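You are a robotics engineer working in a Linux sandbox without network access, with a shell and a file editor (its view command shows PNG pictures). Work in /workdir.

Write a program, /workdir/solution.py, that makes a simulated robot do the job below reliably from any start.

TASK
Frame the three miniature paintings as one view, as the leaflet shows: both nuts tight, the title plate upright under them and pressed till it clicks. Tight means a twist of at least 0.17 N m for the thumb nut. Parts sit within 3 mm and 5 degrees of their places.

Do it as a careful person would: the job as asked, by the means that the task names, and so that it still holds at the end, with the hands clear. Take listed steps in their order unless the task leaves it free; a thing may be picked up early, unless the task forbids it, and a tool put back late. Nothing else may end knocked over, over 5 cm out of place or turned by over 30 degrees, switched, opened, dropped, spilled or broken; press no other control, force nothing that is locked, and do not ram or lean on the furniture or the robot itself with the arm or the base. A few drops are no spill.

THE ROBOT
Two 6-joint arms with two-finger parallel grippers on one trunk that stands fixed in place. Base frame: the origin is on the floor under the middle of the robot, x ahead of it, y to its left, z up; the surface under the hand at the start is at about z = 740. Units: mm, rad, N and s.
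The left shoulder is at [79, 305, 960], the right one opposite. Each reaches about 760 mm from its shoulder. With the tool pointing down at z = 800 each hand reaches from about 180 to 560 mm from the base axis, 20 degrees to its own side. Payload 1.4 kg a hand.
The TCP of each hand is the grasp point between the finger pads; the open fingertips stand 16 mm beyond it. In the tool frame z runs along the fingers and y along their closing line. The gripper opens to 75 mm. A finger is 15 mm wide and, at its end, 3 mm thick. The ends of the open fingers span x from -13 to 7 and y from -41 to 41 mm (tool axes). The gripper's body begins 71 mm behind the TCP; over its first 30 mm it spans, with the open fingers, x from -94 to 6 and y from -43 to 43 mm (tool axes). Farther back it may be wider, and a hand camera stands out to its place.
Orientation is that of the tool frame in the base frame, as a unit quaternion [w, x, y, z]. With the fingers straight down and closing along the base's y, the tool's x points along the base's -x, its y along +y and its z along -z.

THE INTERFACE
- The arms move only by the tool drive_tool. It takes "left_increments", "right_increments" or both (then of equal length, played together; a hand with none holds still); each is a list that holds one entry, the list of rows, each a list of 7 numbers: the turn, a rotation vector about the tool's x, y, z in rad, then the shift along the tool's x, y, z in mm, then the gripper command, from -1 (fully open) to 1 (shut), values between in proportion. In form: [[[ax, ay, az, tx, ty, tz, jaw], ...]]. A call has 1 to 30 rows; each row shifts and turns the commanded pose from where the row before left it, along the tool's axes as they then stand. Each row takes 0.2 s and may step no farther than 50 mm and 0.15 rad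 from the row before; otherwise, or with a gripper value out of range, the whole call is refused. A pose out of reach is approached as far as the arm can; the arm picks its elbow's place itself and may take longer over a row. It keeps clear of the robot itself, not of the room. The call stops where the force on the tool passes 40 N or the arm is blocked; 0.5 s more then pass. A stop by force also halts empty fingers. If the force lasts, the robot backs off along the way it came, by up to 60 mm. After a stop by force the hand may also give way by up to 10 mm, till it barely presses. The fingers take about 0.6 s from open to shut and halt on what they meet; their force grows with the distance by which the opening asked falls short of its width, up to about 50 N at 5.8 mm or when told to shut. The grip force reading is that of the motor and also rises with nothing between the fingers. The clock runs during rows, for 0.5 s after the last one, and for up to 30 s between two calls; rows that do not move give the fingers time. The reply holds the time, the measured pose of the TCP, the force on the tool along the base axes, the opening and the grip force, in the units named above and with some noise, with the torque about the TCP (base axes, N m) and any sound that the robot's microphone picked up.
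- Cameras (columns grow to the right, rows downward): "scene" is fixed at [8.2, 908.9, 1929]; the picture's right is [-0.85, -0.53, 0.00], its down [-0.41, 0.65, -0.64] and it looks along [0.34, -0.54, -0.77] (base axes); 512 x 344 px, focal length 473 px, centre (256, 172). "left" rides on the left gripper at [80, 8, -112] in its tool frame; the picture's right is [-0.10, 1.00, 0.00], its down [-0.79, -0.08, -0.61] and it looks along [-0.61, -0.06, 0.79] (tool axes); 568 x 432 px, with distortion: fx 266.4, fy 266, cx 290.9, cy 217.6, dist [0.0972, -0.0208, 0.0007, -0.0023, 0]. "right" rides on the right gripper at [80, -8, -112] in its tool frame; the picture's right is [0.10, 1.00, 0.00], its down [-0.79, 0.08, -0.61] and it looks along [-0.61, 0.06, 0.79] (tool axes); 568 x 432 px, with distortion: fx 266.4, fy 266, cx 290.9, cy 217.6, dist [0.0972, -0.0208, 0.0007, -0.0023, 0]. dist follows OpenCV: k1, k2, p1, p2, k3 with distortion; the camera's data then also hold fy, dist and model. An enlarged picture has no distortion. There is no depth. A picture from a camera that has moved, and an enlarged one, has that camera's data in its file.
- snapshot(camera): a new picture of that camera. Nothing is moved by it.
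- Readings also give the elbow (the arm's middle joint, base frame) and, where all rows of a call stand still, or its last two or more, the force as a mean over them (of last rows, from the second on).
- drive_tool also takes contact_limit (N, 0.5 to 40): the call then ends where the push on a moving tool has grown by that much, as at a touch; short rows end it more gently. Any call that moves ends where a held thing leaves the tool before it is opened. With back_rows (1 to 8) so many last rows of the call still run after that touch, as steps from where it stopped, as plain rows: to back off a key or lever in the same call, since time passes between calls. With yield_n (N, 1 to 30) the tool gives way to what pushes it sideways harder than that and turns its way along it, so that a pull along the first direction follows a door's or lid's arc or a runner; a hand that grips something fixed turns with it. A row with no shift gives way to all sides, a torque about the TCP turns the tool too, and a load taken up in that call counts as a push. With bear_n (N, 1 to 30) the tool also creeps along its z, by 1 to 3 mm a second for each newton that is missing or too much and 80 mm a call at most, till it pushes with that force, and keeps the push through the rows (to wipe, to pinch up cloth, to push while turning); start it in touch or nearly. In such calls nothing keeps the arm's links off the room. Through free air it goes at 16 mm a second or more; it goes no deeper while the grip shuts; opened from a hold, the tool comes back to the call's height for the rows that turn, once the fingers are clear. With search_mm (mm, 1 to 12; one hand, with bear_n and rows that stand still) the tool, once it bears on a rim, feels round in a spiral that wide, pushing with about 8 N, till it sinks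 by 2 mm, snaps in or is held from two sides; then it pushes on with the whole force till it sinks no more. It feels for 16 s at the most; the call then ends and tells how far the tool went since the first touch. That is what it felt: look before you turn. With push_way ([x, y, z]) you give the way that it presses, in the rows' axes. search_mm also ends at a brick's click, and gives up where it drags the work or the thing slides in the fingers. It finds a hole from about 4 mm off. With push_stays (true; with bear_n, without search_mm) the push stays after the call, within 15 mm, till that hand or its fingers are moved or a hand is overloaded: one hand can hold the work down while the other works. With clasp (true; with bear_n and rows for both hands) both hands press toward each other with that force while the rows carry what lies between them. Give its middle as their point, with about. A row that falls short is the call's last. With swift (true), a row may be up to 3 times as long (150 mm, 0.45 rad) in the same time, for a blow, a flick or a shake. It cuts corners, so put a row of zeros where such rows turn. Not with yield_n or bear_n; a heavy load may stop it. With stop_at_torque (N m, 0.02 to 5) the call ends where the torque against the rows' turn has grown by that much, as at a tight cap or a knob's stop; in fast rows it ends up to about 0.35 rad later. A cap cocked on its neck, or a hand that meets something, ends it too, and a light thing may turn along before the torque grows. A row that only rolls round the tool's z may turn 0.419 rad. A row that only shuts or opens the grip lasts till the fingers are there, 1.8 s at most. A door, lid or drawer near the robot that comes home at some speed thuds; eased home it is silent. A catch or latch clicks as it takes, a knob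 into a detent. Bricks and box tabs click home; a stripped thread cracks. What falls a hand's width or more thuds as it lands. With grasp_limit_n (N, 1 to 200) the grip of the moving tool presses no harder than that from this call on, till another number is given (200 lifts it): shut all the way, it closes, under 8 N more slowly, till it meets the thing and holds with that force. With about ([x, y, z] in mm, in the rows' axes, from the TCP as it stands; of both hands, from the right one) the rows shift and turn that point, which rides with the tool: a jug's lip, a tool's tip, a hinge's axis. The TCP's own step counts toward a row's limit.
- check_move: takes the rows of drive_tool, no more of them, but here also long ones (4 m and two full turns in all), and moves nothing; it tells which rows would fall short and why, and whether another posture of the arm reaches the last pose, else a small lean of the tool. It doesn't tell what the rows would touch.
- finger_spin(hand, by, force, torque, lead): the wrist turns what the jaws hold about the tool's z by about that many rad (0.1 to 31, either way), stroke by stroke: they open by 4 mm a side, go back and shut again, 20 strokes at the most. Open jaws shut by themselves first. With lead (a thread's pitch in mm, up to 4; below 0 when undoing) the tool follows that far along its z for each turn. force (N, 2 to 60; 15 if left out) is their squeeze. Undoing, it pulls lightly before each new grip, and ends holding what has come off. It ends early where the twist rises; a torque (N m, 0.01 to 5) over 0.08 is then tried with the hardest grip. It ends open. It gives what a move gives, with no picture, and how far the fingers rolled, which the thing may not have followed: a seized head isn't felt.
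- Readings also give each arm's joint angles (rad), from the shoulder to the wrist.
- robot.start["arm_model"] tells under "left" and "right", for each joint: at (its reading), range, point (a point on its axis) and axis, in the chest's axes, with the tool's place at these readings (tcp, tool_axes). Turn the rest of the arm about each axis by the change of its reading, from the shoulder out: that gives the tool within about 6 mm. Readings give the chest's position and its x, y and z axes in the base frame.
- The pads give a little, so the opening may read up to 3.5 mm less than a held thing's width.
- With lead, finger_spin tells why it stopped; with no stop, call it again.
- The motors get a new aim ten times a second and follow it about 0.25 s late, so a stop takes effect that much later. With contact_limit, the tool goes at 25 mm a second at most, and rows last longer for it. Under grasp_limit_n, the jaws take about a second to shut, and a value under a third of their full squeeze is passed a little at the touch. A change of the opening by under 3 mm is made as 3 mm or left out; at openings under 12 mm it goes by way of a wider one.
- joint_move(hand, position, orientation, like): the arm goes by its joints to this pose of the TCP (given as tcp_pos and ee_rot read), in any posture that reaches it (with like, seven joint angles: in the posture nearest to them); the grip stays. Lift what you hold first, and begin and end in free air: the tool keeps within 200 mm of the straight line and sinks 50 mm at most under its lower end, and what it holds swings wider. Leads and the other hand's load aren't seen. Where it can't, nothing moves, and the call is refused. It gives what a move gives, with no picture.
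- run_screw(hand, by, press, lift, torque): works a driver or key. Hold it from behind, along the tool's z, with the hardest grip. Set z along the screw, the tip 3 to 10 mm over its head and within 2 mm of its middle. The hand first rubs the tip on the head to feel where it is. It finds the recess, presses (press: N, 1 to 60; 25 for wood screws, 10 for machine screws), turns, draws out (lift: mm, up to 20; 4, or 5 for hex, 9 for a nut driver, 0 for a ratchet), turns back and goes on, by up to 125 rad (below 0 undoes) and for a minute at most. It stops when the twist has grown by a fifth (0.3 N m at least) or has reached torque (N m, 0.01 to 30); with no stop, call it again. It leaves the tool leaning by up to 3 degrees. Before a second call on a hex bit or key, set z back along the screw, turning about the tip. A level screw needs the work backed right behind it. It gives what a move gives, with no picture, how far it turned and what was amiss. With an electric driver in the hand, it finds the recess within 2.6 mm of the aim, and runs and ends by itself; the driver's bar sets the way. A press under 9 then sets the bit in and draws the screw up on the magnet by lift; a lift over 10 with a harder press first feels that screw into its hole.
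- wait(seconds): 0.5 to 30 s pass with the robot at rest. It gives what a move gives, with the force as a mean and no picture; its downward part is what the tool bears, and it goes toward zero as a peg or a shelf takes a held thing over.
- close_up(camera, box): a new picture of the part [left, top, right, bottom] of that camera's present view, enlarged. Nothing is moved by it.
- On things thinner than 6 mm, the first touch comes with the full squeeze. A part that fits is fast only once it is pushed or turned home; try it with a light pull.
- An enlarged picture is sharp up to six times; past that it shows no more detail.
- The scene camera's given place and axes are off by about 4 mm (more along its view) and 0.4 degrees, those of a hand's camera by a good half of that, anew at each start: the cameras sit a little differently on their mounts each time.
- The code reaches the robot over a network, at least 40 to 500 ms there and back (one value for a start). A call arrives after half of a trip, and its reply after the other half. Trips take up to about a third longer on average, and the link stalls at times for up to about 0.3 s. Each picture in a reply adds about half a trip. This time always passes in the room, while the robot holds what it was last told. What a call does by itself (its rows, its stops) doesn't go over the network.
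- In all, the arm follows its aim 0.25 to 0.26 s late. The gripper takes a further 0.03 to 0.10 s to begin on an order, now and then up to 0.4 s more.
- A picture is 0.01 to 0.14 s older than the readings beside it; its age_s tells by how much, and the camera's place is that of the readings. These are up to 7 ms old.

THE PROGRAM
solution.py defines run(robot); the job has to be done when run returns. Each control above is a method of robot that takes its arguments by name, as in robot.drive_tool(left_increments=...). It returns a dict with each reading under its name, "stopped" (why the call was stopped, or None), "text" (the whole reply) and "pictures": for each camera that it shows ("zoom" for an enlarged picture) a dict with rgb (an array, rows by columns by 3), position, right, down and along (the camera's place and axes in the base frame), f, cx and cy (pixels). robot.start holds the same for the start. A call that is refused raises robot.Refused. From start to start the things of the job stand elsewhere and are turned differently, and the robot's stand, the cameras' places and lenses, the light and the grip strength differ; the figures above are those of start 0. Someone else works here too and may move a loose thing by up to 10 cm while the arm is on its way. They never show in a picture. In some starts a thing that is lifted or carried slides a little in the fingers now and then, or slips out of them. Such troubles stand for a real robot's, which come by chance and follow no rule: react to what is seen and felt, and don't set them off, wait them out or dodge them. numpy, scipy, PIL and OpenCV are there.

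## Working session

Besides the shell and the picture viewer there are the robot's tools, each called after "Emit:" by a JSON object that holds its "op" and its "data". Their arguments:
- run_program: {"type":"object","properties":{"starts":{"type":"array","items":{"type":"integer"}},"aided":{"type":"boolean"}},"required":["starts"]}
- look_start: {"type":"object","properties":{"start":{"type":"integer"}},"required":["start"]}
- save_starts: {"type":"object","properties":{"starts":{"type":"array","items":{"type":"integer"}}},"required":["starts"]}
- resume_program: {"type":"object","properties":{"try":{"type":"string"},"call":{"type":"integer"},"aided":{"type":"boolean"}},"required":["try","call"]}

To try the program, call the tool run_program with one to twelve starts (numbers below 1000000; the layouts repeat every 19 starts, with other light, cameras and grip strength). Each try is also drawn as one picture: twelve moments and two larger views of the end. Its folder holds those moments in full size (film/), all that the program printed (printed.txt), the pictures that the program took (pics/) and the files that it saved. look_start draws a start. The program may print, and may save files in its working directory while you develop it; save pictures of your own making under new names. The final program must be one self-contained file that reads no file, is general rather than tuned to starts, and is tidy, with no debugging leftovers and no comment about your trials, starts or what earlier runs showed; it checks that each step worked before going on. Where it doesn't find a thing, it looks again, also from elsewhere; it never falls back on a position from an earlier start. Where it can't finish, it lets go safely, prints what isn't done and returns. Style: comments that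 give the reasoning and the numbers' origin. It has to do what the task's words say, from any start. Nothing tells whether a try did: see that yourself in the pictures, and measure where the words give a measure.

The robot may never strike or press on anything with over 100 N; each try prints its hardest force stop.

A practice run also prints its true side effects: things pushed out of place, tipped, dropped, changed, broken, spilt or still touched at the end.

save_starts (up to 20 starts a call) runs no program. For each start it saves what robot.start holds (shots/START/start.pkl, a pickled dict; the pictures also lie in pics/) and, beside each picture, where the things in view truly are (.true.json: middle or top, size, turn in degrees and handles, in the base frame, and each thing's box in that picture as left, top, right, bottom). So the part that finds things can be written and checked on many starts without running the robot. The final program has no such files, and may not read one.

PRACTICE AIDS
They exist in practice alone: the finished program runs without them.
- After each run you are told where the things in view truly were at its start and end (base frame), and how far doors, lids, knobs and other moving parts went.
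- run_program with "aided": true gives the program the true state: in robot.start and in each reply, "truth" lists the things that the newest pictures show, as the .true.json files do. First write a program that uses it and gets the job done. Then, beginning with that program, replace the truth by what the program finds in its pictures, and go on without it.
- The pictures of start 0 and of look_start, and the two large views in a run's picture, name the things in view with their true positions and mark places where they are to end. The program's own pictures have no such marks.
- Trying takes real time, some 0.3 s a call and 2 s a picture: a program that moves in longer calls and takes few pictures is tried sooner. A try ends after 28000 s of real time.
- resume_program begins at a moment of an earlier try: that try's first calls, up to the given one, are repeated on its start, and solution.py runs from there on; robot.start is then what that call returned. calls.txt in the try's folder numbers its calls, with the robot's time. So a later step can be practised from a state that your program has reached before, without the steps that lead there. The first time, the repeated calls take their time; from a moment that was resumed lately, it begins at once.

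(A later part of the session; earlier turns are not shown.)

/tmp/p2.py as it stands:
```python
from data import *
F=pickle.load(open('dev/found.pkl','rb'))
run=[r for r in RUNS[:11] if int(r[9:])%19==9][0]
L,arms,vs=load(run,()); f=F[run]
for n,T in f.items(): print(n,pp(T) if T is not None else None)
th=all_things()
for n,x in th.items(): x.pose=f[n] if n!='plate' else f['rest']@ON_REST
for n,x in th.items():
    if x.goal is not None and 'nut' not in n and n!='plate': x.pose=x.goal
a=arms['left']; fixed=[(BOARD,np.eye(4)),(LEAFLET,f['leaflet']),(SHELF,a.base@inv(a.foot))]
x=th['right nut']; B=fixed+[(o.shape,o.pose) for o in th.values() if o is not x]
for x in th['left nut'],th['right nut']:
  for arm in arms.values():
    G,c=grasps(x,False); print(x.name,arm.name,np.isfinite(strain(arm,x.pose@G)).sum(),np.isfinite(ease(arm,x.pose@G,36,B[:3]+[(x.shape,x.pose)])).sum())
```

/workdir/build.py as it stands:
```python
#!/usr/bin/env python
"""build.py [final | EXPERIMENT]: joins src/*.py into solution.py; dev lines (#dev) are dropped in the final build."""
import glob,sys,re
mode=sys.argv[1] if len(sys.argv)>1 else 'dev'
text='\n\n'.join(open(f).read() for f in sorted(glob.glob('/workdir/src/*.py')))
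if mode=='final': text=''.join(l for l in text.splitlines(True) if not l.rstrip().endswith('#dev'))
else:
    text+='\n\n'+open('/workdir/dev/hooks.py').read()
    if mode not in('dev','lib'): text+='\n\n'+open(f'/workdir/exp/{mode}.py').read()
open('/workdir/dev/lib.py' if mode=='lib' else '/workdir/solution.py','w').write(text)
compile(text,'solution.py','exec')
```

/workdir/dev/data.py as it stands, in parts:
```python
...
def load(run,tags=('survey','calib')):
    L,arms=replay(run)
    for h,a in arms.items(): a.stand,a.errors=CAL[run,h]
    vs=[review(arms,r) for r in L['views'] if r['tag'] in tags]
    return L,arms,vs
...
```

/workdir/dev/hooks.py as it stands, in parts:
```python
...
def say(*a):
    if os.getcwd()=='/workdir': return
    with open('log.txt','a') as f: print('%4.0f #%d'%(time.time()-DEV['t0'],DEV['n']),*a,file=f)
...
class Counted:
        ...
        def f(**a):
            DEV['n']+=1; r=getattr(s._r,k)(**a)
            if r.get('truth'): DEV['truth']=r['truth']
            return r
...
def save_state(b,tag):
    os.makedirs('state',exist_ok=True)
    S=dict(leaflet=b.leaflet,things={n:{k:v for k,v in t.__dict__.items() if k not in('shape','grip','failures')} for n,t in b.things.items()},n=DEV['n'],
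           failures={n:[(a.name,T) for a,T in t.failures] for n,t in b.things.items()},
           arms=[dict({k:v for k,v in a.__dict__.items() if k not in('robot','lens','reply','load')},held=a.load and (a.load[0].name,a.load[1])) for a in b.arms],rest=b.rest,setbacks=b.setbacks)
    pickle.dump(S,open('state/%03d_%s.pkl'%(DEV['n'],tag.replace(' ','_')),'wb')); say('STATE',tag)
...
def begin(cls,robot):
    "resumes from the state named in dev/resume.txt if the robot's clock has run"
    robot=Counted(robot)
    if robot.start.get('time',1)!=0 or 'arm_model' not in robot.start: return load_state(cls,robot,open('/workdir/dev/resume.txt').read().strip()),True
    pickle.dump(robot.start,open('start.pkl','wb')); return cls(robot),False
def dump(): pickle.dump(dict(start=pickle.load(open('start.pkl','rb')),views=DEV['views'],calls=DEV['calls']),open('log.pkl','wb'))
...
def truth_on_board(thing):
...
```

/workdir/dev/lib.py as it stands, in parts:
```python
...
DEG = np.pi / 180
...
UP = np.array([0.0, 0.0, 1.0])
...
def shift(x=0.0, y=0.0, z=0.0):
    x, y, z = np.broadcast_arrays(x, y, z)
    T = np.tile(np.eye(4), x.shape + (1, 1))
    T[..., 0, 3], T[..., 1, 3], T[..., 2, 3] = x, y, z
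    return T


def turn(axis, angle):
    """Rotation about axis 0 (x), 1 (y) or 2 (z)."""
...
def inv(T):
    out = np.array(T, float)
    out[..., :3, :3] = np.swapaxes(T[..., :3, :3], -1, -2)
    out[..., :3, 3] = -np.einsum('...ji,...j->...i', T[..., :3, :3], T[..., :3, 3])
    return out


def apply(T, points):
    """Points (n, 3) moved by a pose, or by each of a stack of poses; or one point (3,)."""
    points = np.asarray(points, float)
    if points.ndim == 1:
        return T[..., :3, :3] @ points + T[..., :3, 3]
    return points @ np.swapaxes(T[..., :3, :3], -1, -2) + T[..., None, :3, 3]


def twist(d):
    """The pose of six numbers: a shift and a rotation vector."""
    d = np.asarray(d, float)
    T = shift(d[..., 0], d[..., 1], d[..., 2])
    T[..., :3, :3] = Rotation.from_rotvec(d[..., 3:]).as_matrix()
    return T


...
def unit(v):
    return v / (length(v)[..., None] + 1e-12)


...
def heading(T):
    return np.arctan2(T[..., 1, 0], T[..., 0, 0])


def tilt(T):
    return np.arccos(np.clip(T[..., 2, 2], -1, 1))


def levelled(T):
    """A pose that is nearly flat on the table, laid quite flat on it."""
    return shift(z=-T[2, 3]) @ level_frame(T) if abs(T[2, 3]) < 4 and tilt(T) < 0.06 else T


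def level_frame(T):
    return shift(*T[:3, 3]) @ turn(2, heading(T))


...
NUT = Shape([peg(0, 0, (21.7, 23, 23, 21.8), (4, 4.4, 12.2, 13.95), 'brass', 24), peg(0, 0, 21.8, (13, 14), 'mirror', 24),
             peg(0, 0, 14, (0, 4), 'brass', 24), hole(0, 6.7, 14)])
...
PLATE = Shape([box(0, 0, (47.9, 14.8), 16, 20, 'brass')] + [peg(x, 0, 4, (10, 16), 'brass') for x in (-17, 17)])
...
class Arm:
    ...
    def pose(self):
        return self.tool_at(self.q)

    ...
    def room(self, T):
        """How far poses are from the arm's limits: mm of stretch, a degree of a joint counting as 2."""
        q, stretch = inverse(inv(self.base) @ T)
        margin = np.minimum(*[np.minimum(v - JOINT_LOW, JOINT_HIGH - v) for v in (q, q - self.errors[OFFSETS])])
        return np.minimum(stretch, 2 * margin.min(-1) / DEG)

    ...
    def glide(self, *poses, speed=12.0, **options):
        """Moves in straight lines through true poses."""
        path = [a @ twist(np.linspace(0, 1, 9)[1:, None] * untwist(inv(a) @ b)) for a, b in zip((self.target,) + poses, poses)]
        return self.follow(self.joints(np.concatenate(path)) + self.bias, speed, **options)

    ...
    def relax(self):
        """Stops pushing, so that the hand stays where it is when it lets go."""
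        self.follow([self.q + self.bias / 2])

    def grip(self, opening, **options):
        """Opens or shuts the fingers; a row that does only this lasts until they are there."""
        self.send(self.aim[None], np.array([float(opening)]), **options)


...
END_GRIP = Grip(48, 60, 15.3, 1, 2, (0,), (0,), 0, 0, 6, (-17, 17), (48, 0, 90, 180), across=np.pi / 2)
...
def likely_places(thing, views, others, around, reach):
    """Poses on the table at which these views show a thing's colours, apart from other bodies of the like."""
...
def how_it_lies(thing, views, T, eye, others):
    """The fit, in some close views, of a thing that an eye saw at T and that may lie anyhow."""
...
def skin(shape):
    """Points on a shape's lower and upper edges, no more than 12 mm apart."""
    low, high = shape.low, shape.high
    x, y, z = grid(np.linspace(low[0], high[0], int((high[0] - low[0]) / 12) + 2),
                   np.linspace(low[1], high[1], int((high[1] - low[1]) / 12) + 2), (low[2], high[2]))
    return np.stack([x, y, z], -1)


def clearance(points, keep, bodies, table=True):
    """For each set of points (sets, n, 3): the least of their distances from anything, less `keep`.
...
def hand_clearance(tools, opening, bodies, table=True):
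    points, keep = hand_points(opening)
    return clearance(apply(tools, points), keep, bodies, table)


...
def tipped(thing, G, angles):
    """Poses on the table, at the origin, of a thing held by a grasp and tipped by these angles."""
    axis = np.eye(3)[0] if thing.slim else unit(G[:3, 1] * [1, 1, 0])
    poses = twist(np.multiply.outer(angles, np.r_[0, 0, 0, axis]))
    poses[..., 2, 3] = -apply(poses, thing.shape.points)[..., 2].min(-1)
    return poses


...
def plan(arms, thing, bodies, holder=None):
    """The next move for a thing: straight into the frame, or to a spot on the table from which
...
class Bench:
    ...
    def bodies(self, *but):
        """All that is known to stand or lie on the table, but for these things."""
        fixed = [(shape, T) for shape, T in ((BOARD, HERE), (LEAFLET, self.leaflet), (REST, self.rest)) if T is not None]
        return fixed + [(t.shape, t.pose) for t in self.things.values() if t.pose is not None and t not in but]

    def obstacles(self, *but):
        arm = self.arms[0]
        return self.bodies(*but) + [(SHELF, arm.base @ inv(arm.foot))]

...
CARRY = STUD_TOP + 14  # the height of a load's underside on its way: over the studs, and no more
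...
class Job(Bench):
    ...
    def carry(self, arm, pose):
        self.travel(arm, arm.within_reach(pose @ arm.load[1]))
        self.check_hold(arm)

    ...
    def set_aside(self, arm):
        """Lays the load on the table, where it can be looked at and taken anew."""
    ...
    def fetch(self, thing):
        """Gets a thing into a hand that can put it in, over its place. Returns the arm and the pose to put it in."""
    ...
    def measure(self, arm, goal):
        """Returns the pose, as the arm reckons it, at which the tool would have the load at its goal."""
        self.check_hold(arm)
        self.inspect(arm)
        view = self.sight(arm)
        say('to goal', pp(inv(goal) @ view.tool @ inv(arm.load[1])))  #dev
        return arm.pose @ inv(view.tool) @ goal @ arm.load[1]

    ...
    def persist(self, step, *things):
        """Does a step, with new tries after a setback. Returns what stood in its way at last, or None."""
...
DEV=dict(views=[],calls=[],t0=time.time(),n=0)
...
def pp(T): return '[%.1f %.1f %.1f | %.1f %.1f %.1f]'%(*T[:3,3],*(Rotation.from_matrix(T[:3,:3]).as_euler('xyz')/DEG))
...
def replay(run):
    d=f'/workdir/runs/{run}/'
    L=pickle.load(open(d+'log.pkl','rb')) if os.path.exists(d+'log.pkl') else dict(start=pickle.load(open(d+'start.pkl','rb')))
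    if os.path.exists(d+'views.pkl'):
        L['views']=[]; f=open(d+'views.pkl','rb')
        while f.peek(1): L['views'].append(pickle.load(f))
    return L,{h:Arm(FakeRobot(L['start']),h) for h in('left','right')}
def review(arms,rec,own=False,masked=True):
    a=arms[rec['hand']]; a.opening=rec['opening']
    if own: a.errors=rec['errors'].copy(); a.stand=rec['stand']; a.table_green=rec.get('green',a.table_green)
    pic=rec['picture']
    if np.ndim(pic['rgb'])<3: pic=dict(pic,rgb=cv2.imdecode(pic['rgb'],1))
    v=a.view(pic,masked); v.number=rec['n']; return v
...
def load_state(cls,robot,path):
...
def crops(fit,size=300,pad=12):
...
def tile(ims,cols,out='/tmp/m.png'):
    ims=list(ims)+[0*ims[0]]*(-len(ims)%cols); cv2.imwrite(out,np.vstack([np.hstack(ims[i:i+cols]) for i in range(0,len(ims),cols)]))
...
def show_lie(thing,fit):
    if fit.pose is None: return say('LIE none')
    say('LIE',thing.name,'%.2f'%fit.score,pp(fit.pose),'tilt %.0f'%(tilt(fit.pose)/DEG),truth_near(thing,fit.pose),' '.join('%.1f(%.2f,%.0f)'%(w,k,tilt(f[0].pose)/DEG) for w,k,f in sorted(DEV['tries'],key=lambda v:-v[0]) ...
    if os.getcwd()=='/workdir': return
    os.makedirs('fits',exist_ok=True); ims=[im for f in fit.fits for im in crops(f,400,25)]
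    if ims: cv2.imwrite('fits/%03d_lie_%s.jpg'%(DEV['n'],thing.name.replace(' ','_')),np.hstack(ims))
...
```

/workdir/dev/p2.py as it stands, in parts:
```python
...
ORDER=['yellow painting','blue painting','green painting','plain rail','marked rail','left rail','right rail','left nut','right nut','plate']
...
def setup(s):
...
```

```bash
cd /workdir; export OMP_NUM_THREADS=1 OPENBLAS_NUM_THREADS=1; cat > dev/p3.py <<'EOF'
"""offline righting plans"""
from p2 import *
def fall(x,T):
    a=tilt(T)/DEG
    edges={0:(45,135),44:(41,120),48:(75,105)}[x.grip.lays[0] if x.grip is END_GRIP else 44 if x.shape is NUT else 0]
    to=(x.grip.lays[0] if a<edges[0] else 90 if a<edges[1] else 180)*DEG
    ax=unit(np.cross(UP,T[:3,2])); R=twist(np.r_[0,0,0,ax*(to-tilt(T))]); out=shift(*T[:3,3])@R@shift(*-T[:3,3])@T
    return shift(z=-apply(out,x.shape.points)[:,2].min())@out
rng=np.random.default_rng(int(sys.argv[1]))
for s in map(int,sys.argv[2:]):
    arms,th,fixed=setup(s)
    for n in ORDER:
        x=th[n]
        if n=='plate': x.shape,x.grip,x.size=PLATE,END_GRIP,(48,14)
        B=fixed+[(o.shape,o.pose) for o in th.values() if o is not x]
        for lay in x.grip.lays[n!='plate':] if n[:5] in('plain','left ','plate') else ():
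            for k in range(200):
                T=shift(rng.uniform(-350,350),rng.uniform(-220,60))@turn(2,rng.uniform(0,6.3))@turn(0,lay*DEG)
                T=shift(z=-apply(T,x.shape.points)[:,2].min())@T
                if clearance(apply(T,skin(x.shape))[None],0,B,False)[0]>10: break
            x.pose=T; q='%d %-10s %3d (%4.0f %4.0f %4.0f): '%(s,n,lay,*T[:2,3],heading(T)/DEG); t=time.time()
            for i in range(5):
                m=plan(arms,x,B)
                if m.arm is None: q+='NONE'; break
                w=x.pose@m.grasp; q+='%s%.1f/%.1f lean%.0f'%(m.arm.name[0],m.cost,m.taking,np.arcsin(-w[2,0])/DEG*-1)
                if m.final: q+=' FINAL'; break
                q+=' to %.0f(%.0f,%.0f) > '%(tilt(m.to)/DEG,*m.to[:2,3]); x.pose=levelled(fall(x,m.to))
            print(q,'%.0fs'%(time.time()-t),flush=True)
        x.pose=x.goal
EOF
./py dev/p3.py 0 1 5 & ./py dev/p3.py 1 8 13 > /tmp/o2; wait; cat /tmp/o2
```

```text
1 plain rail  90 (  96 -144   15): r4.1/1.3 lean5 to 33(240,-115) > r0.1/0.0 lean-5 FINAL 6s
1 plain rail 180 (-338    8  -31): l20.4/17.6 lean-0 to 120(-270,-65) > l4.1/1.3 lean0 to 33(-270,-65) > r0.2/0.1 lean-10 FINAL 10s
1 left rail   90 ( 250 -211  -97): r4.5/1.7 lean-0 to 30(240,-140) > r0.3/0.0 lean-15 FINAL 2s
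1 left rail  180 (-263  -32 -126): l21.3/18.5 lean-0 to 123(-240,-90) > l4.0/1.1 lean-0 to 30(-240,-115) > r0.3/0.0 lean-15 FINAL 3s
1 left nut    44 (  81 -113   -0): l3.5/1.6 lean9 FINAL 1s
1 left nut    90 ( 337  -28 -125): r4.5/0.9 lean20 to 21(360,-40) > r1.1/0.0 lean-10 FINAL 1s
1 left nut   180 (  66 -125  141): r15.2/11.5 lean40 to 93(60,-140) > r4.5/0.8 lean20 to 21(60,-140) > r1.1/0.0 lean-10 FINAL 3s
1 plate       48 ( 273 -156 -135): r3.0/0.1 lean5 to 48(300,-165) > r0.4/0.1 lean-43 FINAL 1s
1 plate        0 (-291   13  -76): l2.2/0.0 lean-35 FINAL 0s
1 plate       90 (-115 -178  163): l2.9/0.0 lean0 to 48(-120,-165) > r0.4/0.1 lean-43 FINAL 1s
1 plate      180 ( 207 -155   19): r8.7/5.7 lean20 to 114(210,-140) > r6.4/3.4 lean40 to 93(210,-140) > r3.0/0.0 lean-0 to 48(210,-140) > r0.4/0.1 lean38 FINAL 1s
5 plain rail  90 ( 272 -157   45): r5.8/1.3 lean-0 to 33(420,-165) > r1.8/0.0 lean-25 FINAL 3s
5 plain rail 180 (-308 -113  155): l22.1/17.6 lean-0 to 120(-330,-140) > l5.8/1.3 lean5 to 33(-270,-140) > r1.8/0.0 lean-25 FINAL 6s
5 left rail   90 (-134 -144  -48): l4.1/1.1 lean-0 to 30(-270,-140) > l0.4/0.0 lean-20 FINAL 2s
5 left rail  180 ( 346 -132   66): r21.6/18.5 lean-0 to 123(30,-265) > l4.7/1.7 lean-25 to 33(30,-240) > l0.4/0.0 lean-20 FINAL 3s
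5 left nut    44 ( 321   39  -90): r3.0/0.1 lean8 FINAL 0s
5 left nut    90 ( 252 -151   51): r3.5/0.1 lean40 FINAL 0s
5 left nut   180 (  55 -166 -170): r16.1/11.5 lean40 to 93(30,-165) > r5.4/0.7 lean20 to 21(30,-165) > l2.1/0.0 lean-25 FINAL 2s
5 plate       48 (  16 -195   -6): r5.5/0.0 lean-0 to 48(0,-190) > r0.9/0.2 lean-48 FINAL 1s
5 plate        0 (  50 -218  -81): r0.8/0.5 lean-5 FINAL 0s
5 plate       90 ( 335  -55  115): r6.1/0.2 lean5 to 48(420,-40) > r1.3/0.6 lean-48 FINAL 1s
5 plate      180 (-219  -32   70): l6.7/3.6 lean40 to 93(-90,-240) > l3.0/0.0 lean-0 to 48(0,-215) > r0.4/0.1 lean38 FINAL 1s
8 plain rail  90 (-208 -147  -89): l6.2/1.3 lean5 to 33(-240,-290) > r2.1/0.0 lean-35 FINAL 3s
8 plain rail 180 (-156 -175  -10): l22.6/17.9 lean-0 to 120(-240,-115) > l6.0/1.3 lean5 to 33(-240,-115) > r2.1/0.0 lean-35 FINAL 5s
8 left rail   90 (  11 -188 -135): r4.1/1.1 lean-0 to 30(-240,-165) > l0.3/0.0 lean-15 FINAL 2s
8 left rail  180 (-322  -72  166): l21.3/18.5 lean-0 to 123(-300,-65) > l4.0/1.1 lean-0 to 30(-300,-65) > l0.3/0.0 lean-15 FINAL 3s
8 left nut    44 (-306  -40  -52): l1.8/0.7 lean32 FINAL 0s
8 left nut    90 (  65 -147  -57): r3.9/0.1 lean40 FINAL 0s
8 left nut   180 (-246    9 -113): l15.3/11.5 lean-45 to 93(-240,-40) > l4.9/1.2 lean15 to 27(-240,-40) > l1.2/0.0 lean-10 FINAL 2s
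8 plate       48 ( 201 -166  -70): r3.9/0.9 lean30 to 30(210,-165) > r0.5/0.1 lean33 FINAL 1s
8 plate        0 (-216 -197  -51): l0.8/0.0 lean-25 FINAL 0s
8 plate       90 ( 253   25  170): r13.3/0.3 lean-15 to 57(240,35) > r8.2/5.2 lean-15 to 15(240,-15) > r4.8/1.7 lean15 to 15(240,-15) > r0.5/0.1 lean33 FINAL 2s
8 plate      180 (-158 -218 -127): l7.9/4.9 lean25 to 108(-30,-240) > r6.5/3.4 lean40 to 93(90,-240) > r3.1/0.0 lean-0 to 48(120,-240) > r0.5/0.1 lean33 FINAL 2s
13 plain rail  90 (-346 -147  152): l4.1/1.3 lean5 to 33(-330,-90) > r0.1/0.0 lean-10 FINAL 6s
13 plain rail 180 (-299 -148  -85): l20.3/17.6 lean-0 to 120(-330,-90) > l4.1/1.3 lean5 to 33(-330,-90) > r0.1/0.0 lean-10 FINAL 10s
13 left rail   90 ( 139 -184  136): r4.0/1.1 lean-0 to 30(420,-90) > r0.2/0.0 lean-10 FINAL 1s
13 left rail  180 (-273 -163  102): r21.6/18.6 lean-5 to 123(390,-290) > r3.9/1.1 lean-0 to 30(420,-290) > r0.2/0.0 lean-10 FINAL 3s
13 left nut    44 (-130 -132 -152): r2.0/0.3 lean13 FINAL 1s
13 left nut    90 ( 330   -3  -74): r4.4/0.8 lean-35 to 15(300,-140) > r1.1/0.0 lean-5 FINAL 1s
13 left nut   180 (  -8 -160   48): r15.1/11.5 lean40 to 93(30,-140) > r4.8/1.2 lean15 to 27(30,-140) > r1.1/0.0 lean-5 FINAL 3s
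13 plate       48 ( 325 -108  107): r3.0/0.0 lean0 to 48(330,-90) > r0.4/0.1 lean-43 FINAL 1s
13 plate        0 ( 243 -185  -95): r0.3/0.0 lean0 FINAL 0s
13 plate       90 (-219 -110   84): l2.9/0.0 lean0 to 48(-240,-115) > r0.4/0.1 lean-43 FINAL 1s
13 plate      180 ( 239 -111   -8): r6.8/3.9 lean-45 to 96(180,-165) > r2.9/0.0 lean0 to 51(180,-165) > r0.4/0.1 lean-43 FINAL 2s
```

```bash
cd /workdir; export OMP_NUM_THREADS=1 OPENBLAS_NUM_THREADS=1; ls runs/031_start40/state runs/031_start46/state runs/031_start50/state | tr '\n' ' '; cat > dev/s1.py <<'EOF'
import sys,lib
from lib import *
run,state,name=sys.argv[1:4]; ns=list(map(int,sys.argv[4:]))
lib.say=lambda *a: print(*a)
L,_=replay(run); os.chdir('/workdir')
class R(FakeRobot): pass
r=R(L['start']); S=f'/workdir/runs/{run}/state/{state}.pkl'
lib.pickle_dump=pickle.dump; pickle.dump=lambda *a,**k: None
b=load_state(Job,r,S); os.remove('start.pkl'); arms={a.name:a for a in b.arms}; thing=b.things[name]
arm=next(a for a in b.arms if a.load); around=(arm.pose@inv(arm.load[1]))[:3,3]; print('around',around); arm.load=None; thing.pose=None
if thing.shape is PLATE: thing.grip,thing.size,thing.colours=END_GRIP,(48,14),('brass',)
recs=[v for v in L['views'] if v['n']>DEV['n']][:6]; print([(v['n'],int(v['picture']['f'])) for v in recs])
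recs=[v for v in recs if v['n'] in ns]
P=likely_places(thing,[review(arms,recs[0])],b.bodies(),around,(330,330)); print([('%.2f'%s,pp(T)) for s,T in P])
views=[review(arms,v) for v in recs]; t=time.time(); DEV['tries']=[]
fit=how_it_lies(thing,views,P[0][1],views[0].pose[:3,3],b.bodies()); print(time.time()-t); show_lie(thing,fit)
tile([im for f in fit.fits for im in crops(f,500,25)],2)
EOF
./py dev/s1.py 031_start40 099_setback 'blue painting' 0 2>&1 | head -3; ./py dev/s1.py 031_start46 178_setback 'plain rail' 0 2>&1 | head -3;  ./py dev/s1.py 031_start50 624_setback 'plate' 0 2>&1 | head -3
```

```text
runs/031_start40/state: 042_survey.pkl 076_yellow_painting.pkl 099_setback.pkl 159_setback.pkl 220_setback.pkl 281_setback.pkl 342_setback.pkl 403_setback.pkl 464_blue_painting.pkl 464_setback.pkl 468_end.pkl  runs/031_start46/state: 042_survey.pkl 066_yellow_painting.pkl 073_setback.pkl 109_blue_painting.pkl 151_green_painting.pkl 161_setback.pkl 178_setback.pkl 243_setback.pkl 306_setback.pkl 325_setback.pkl 328_setback.pkl 392_plain_rail.pkl 392_setback.pkl 396_end.pkl  runs/031_start50/state: 067_survey.pkl 107_yellow_painting.pkl 161_blue_painting.pkl 196_green_painting.pkl 247_plain_rail.pkl 304_marked_rail.pkl 336_left_rail.pkl 367_right_rail.pkl 502_left_nut.pkl 612_right_nut.pkl 624_setback.pkl 666_setback.pkl 677_setback.pkl 688_setback.pkl 705_setback.pkl 767_setback.pkl 834_plate.pkl 834_setback.pkl 838_end.pkl around [ 230.29 -110.52   49.65]
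[(104, 266), (106, 266), (108, 266), (110, 266), (112, 266), (114, 266)]
Traceback (most recent call last):
around [-375.73   45.     64.91]
[(183, 266), (185, 520), (194, 544), (196, 578), (197, 266), (201, 577)]
Traceback (most recent call last):
around [374.58   6.83  50.39]
[(629, 266), (631, 266), (633, 266), (635, 266), (637, 266), (639, 266)]
Traceback (most recent call last):
```

```bash
cd /workdir; export OMP_NUM_THREADS=1 OPENBLAS_NUM_THREADS=1; ./py dev/s1.py 031_start40 099_setback 'blue painting' 104 106 && cp /tmp/m.png /tmp/a.png; ./py dev/s1.py 031_start46 178_setback 'plain rail' 183 185 && cp /tmp/m.png /tmp/b.png;  ./py dev/s1.py 031_start50 624_setback 'plate' 629 631 && cp /tmp/m.png /tmp/c.png; ./py -c "
import cv2,numpy as np
cv2.imwrite('/tmp/m.png',cv2.resize(np.vstack([cv2.imread('/tmp/%s.png'%k) for k in 'abc']),None,fx=.7,fy=.7))"
```

```text
around [ 230.29 -110.52   49.65]
[(104, 266), (106, 266), (108, 266), (110, 266), (112, 266), (114, 266)]
[('0.91', '[225.3 -68.0 0.0 | 0.0 0.0 22.3]'), ('0.22', '[172.8 -88.0 0.0 | 0.0 0.0 14.9]'), ('0.20', '[215.3 -23.0 0.0 | 0.0 0.0 104.3]'), ('0.19', '[275.3 -40.5 0.0 | 0.0 0.0 29.8]')]
4.385530233383179
LIE blue painting 0.76 [223.5 -71.2 12.3 | 3.3 22.6 -160.1] tilt 23  8.6(1.00,22) 8.5(1.00,22) 8.5(1.00,22) 8.3(1.00,22) 8.0(1.00,20)
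around [-375.73   45.     64.91]
[(183, 266), (185, 520), (194, 544), (196, 578), (197, 266), (201, 577)]
[('0.93', '[-390.7 77.5 0.0 | 0.0 0.0 10.6]'), ('0.32', '[-385.7 102.5 0.0 | 0.0 0.0 21.2]'), ('0.25', '[-518.2 77.5 0.0 | 0.0 0.0 0.0]'), ('0.21', '[-223.2 85.0 0.0 | 0.0 0.0 178.0]'), ('0.18', '[-663.2 275.0 0.0 | 0.0 0.0 90.3]')]
1.6723272800445557
LIE plain rail 0.72 [-390.0 70.3 10.7 | 90.3 -0.1 -170.0] tilt 90  18.9(1.15,90) 18.9(1.15,90) 13.6(1.15,90) 13.2(1.15,1) 13.1(1.15,179)
around [374.58   6.83  50.39]
[(629, 266), (631, 266), (633, 266), (635, 266), (637, 266), (639, 266)]
[('0.75', '[387.1 11.8 0.0 | 0.0 0.0 141.5]'), ('0.30', '[369.6 9.3 0.0 | 0.0 0.0 14.9]'), ('0.29', '[382.1 -0.7 0.0 | 0.0 0.0 14.9]'), ('0.28', '[394.6 -10.7 0.0 | 0.0 0.0 89.4]'), ('0.25', '[387.1 29.3 0.0 | 0.0 0.0 89.4]')]
title -0.08 -0.02
title 0.03 -0.01
title -0.06 -0.07
title -0.07 -0.04
4.5514795780181885
LIE plate 0.71 [384.6 13.0 -4.0 | 0.0 0.1 -37.2] tilt 0  6.6(1.08,0) 6.6(1.08,0) 6.6(1.00,162) 6.5(1.08,180) 6.3(1.15,48)
```

View /tmp/m.png

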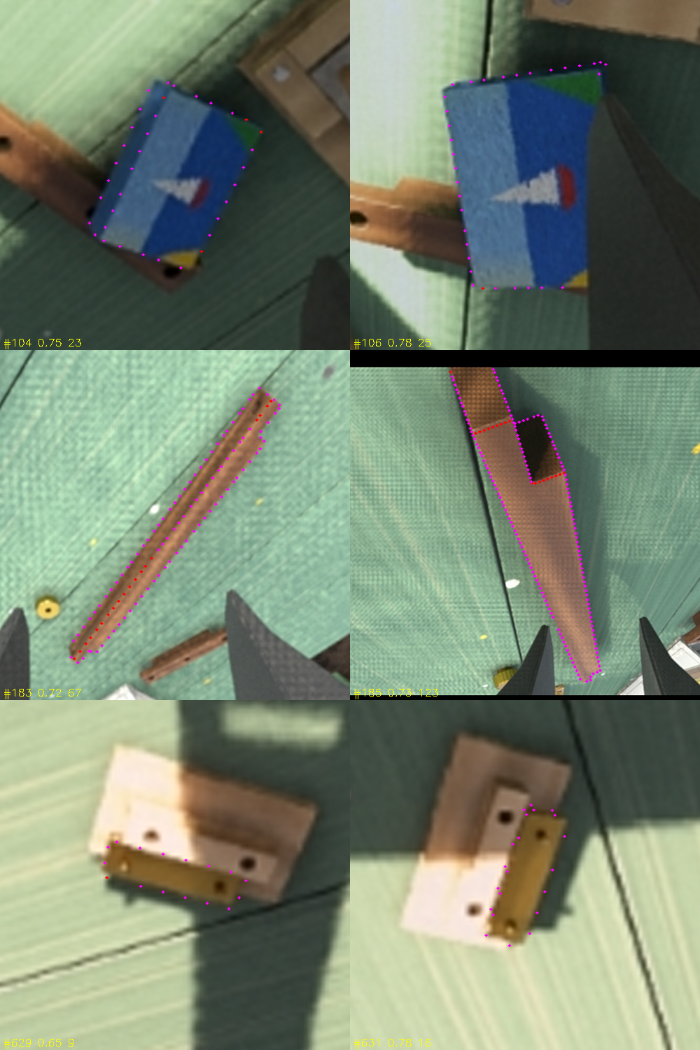

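```bash
cd /workdir; export OMP_NUM_THREADS=1 OPENBLAS_NUM_THREADS=1; cat > exp/drop.py <<'EOF'
START=int(os.getcwd().split('start')[-1].split('_')[0]) if 'start' in os.getcwd() else 0
RNG=np.random.default_rng(START)
def let_fall(b,thing,mode):
    "takes the thing as for the assembly and lets it fall somewhere"
    arm,goal=b.fetch(thing); G=arm.load[1]; B=b.obstacles(thing)
    where=RNG.choice(['board','table','thing'],p=[.4,.4,.2])
    for k in range(4000):
        if k==2000: where='table'
        if where=='board': xy=RNG.uniform([-170,-90],[170,60])
        elif where=='thing': xy=RNG.choice([T[:2,3] for s,T in b.bodies(thing)[2:]])+RNG.normal(0,20,2)
        else: xy=RNG.uniform([-380,-230],[380,40])
        a={0:RNG.normal(0,8),1:RNG.uniform(50,75),2:RNG.uniform(100,125)}[mode]*DEG*RNG.choice([-1,1])*(1-k/8000)
        T=shift(*xy)@turn(2,RNG.uniform(0,6.3))@tipped(thing,G,a); T=shift(z=CARRY-RNG.uniform(0,12))@T
        if arm.room(T@G)>15 and hand_clearance((T@G)[None],75,B)[0]>8 and clearance(apply(T,skin(thing.shape))[None],0,B)[0]>5 and (where!='table' or clearance(apply(level_frame(T)@shift(z=-CARRY),skin(thing.shape))[None],0,B,False)[0]>15): break
    b.carry(arm,T); say('DROP',thing.name,mode,where,pp(T)); arm.grip(75); arm.robot.wait(seconds=1); b.trouble='dropped'
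def take(b,thing):
    arm,goal=b.fetch(thing); b.measure(arm,goal); say('RECOVERED',thing.name,truth_on_board(thing))
def set_aside_all(b):
    for a in filter(b.holds,b.arms): b.set_aside(a)
def job(b,todo):
    for item in todo:
        name,*modes=item; t=b.things[name]; say('=====',name)
        for mode in modes:
            if mode=='put':
                if t.shape is NUT:
                    trouble=b.persist(b.start_thread,t)
                    for a in b.arms:
                        if not a.parked: a.relax(); a.grip(40); a.glide(shift(z=40)@a.pose)
                    t.placed=True; t.pose=shift(z=5)@t.goal
                else: trouble=b.persist(b.fit_plate if name=='plate' else b.put_in,t)
            elif mode=='take': trouble=b.persist(take,b,t) or b.persist(set_aside_all,b) or b.persist(b.seek,t,t.last_seen)
            else: trouble=b.persist(let_fall,b,t,mode); b.trouble='dropped'
            say('RESULT',name,mode,trouble or 'ok'); save_state(b,name)
            if trouble: return
def run(robot):
    b,resumed=begin(Job,robot)
    try:
        if not resumed: b.persist(b.survey); save_state(b,'survey')
        elif any(a.load for a in b.arms): b.trouble='resumed'
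        job(b,eval(open('/workdir/dev/todo.txt').read())[START])
        b.persist(b.withdraw)
    finally: dump(); save_state(b,'end')
EOF
cat > dev/todo.txt <<'EOF'
{100:[('left nut',1,2,'take')],101:[('plate',0,2,'take')],102:[('left rail',1,2,'take')],103:[('plain rail',1,'put'),('blue painting',0,'take')]}
EOF
./build.py drop
```

```text
(no output)
```

Emit:
{"op": "run_program", "data": {"starts": [100,101,102,103], "aided": true}}

```text
start 100: the program ran to its end; ended at 376 s after 144 calls; force stops 0; side effects: none; picture: runs/034_start100/film.png
truly, at the start (base frame, mm): miniature painting middle [426.0, 232.0, 748.0], turned 179.0 degrees; miniature painting middle [400.0, -374.0, 748.0], turned -107.0 degrees; miniature painting middle [359.0, 361.0, 748.0], turned -173.0 degrees; marked long frame rail middle [765.0, -482.0, 750.0], turned -32.0 degrees; long frame rail middle [721.0, 393.0, 750.0], turned 176.0 degrees; short frame rail middle [521.0, 164.0, 750.0], turned -175.0 degrees; short frame rail middle [439.0, -289.0, 750.0], turned -10.0 degrees; thumb nut middle [750.0, 340.0, 747.0], turned 74.0 degrees; thumb nut middle [540.0, 329.0, 747.0], turned -103.0 degrees; title plate middle [507.0, -393.0, 755.0], turned -97.0 degrees; plate rest middle [507.0, -393.0, 748.0], turned -97.0 degrees; backing board middle [530.0, -100.0, 767.0], turned -90.0 degrees
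truly, at the end (base frame, mm): miniature painting middle [426.0, 232.0, 748.0], turned 179.0 degrees; miniature painting middle [400.0, -374.0, 748.0], turned -107.0 degrees; miniature painting middle [359.0, 362.0, 748.0], turned -173.0 degrees; marked long frame rail middle [765.0, -482.0, 750.0], turned -32.0 degrees; long frame rail middle [721.0, 393.0, 750.0], turned 176.0 degrees; short frame rail middle [591.0, 117.0, 750.0], turned -166.0 degrees; short frame rail middle [439.0, -289.0, 750.0], turned -10.0 degrees; thumb nut middle [391.0, 47.0, 747.0], turned 155.0 degrees; thumb nut middle [540.0, 329.0, 747.0], turned -103.0 degrees; title plate middle [507.0, -393.0, 755.0], turned -97.0 degrees; plate rest middle [507.0, -393.0, 748.0], turned -97.0 degrees

start 101: the program ran to its end; ended at 438 s after 169 calls; force stops 0; side effects: none; picture: runs/034_start101/film.png
truly, at the start (base frame, mm): miniature painting middle [297.0, 70.0, 748.0], turned 145.0 degrees; miniature painting middle [250.0, -362.0, 748.0], turned 68.0 degrees; miniature painting middle [612.0, 150.0, 748.0], turned 4.0 degrees; marked long frame rail middle [528.0, -493.0, 750.0], turned 87.0 degrees; long frame rail middle [694.0, 397.0, 750.0], turned -99.0 degrees; short frame rail middle [577.0, 326.0, 750.0], turned -80.0 degrees; short frame rail middle [617.0, -408.0, 750.0], turned -108.0 degrees; thumb nut middle [299.0, 359.0, 747.0], turned -127.0 degrees; thumb nut middle [339.0, 239.0, 747.0], turned -166.0 degrees; title plate middle [469.0, -352.0, 755.0], turned -94.0 degrees; backing board middle [480.0, -50.0, 767.0], turned -90.0 degrees; plate rest middle [469.0, -352.0, 748.0], turned -94.0 degrees
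truly, at the end (base frame, mm): miniature painting middle [293.0, 74.0, 748.0], turned 143.0 degrees; miniature painting middle [250.0, -362.0, 748.0], turned 68.0 degrees; miniature painting middle [612.0, 150.0, 748.0], turned 4.0 degrees; marked long frame rail middle [528.0, -493.0, 750.0], turned 87.0 degrees; long frame rail middle [694.0, 397.0, 750.0], turned -99.0 degrees; short frame rail middle [577.0, 326.0, 750.0], turned -80.0 degrees; short frame rail middle [617.0, -408.0, 750.0], turned -108.0 degrees; thumb nut middle [339.0, 239.0, 747.0], turned -166.0 degrees; title plate middle [322.0, -171.0, 745.0], turned -169.0 degrees; plate rest middle [466.0, -352.0, 748.0], turned -94.0 degrees

start 102: the program ran to its end; ended at 374 s after 144 calls; force stops 0; side effects: none; picture: runs/034_start102/film.png
truly, at the start (base frame, mm): miniature painting middle [341.0, -60.0, 748.0], turned -127.0 degrees; miniature painting middle [337.0, -261.0, 748.0], turned -37.0 degrees; miniature painting middle [383.0, 50.0, 748.0], turned -148.0 degrees; marked long frame rail middle [598.0, -677.0, 750.0], turned -62.0 degrees; long frame rail middle [679.0, 174.0, 750.0], turned 64.0 degrees; short frame rail middle [322.0, 144.0, 750.0], turned -5.0 degrees; short frame rail middle [531.0, -462.0, 750.0], turned 5.0 degrees; thumb nut middle [627.0, -79.0, 747.0], turned 29.0 degrees; thumb nut middle [515.0, 102.0, 747.0], turned -77.0 degrees; title plate middle [312.0, -541.0, 755.0], turned -74.0 degrees; plate rest middle [312.0, -541.0, 748.0], turned -74.0 degrees; backing board middle [480.0, -200.0, 767.0], turned -90.0 degrees
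truly, at the end (base frame, mm): miniature painting middle [341.0, -60.0, 748.0], turned -127.0 degrees; miniature painting middle [337.0, -261.0, 748.0], turned -37.0 degrees; miniature painting middle [383.0, 50.0, 748.0], turned -148.0 degrees; marked long frame rail middle [598.0, -677.0, 750.0], turned -62.0 degrees; long frame rail middle [679.0, 174.0, 750.0], turned 64.0 degrees; short frame rail middle [264.0, -22.0, 750.0], turned 70.0 degrees; short frame rail middle [531.0, -462.0, 750.0], turned 5.0 degrees; thumb nut middle [627.0, -79.0, 747.0], turned 29.0 degrees; thumb nut middle [515.0, 102.0, 747.0], turned -77.0 degrees; title plate middle [312.0, -541.0, 755.0], turned -74.0 degrees; plate rest middle [312.0, -541.0, 748.0], turned -74.0 degrees

start 103: the program ran to its end; ended at 535 s after 231 calls; force stops 0; side effects: none; picture: runs/034_start103/film.png
truly, at the start (base frame, mm): miniature painting middle [348.0, -10.0, 748.0], turned 94.0 degrees; miniature painting middle [351.0, -269.0, 748.0], turned -65.0 degrees; miniature painting middle [498.0, 444.0, 748.0], turned -86.0 degrees; marked long frame rail middle [669.0, -456.0, 750.0], turned -95.0 degrees; long frame rail middle [635.0, 345.0, 750.0], turned 99.0 degrees; short frame rail middle [766.0, 260.0, 750.0], turned -107.0 degrees; short frame rail middle [566.0, -373.0, 750.0], turned -97.0 degrees; thumb nut middle [559.0, 236.0, 747.0], turned -118.0 degrees; thumb nut middle [407.0, 358.0, 747.0], turned 2.0 degrees; title plate middle [487.0, -431.0, 755.0], turned -68.0 degrees; plate rest middle [487.0, -431.0, 748.0], turned -68.0 degrees
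truly, at the end (base frame, mm): miniature painting middle [348.0, -10.0, 748.0], turned 94.0 degrees; miniature painting middle [365.0, -141.0, 748.0], turned -90.0 degrees; miniature painting middle [498.0, 444.0, 748.0], turned -86.0 degrees; marked long frame rail middle [669.0, -456.0, 750.0], turned -95.0 degrees; long frame rail middle [584.0, -50.0, 765.0], turned -90.0 degrees; short frame rail middle [766.0, 260.0, 750.0], turned -107.0 degrees; short frame rail middle [566.0, -373.0, 750.0], turned -97.0 degrees; thumb nut middle [559.0, 236.0, 747.0], turned -118.0 degrees; thumb nut middle [407.0, 358.0, 747.0], turned 2.0 degrees; title plate middle [487.0, -431.0, 755.0], turned -68.0 degrees; plate rest middle [487.0, -431.0, 748.0], turned -68.0 degrees
```

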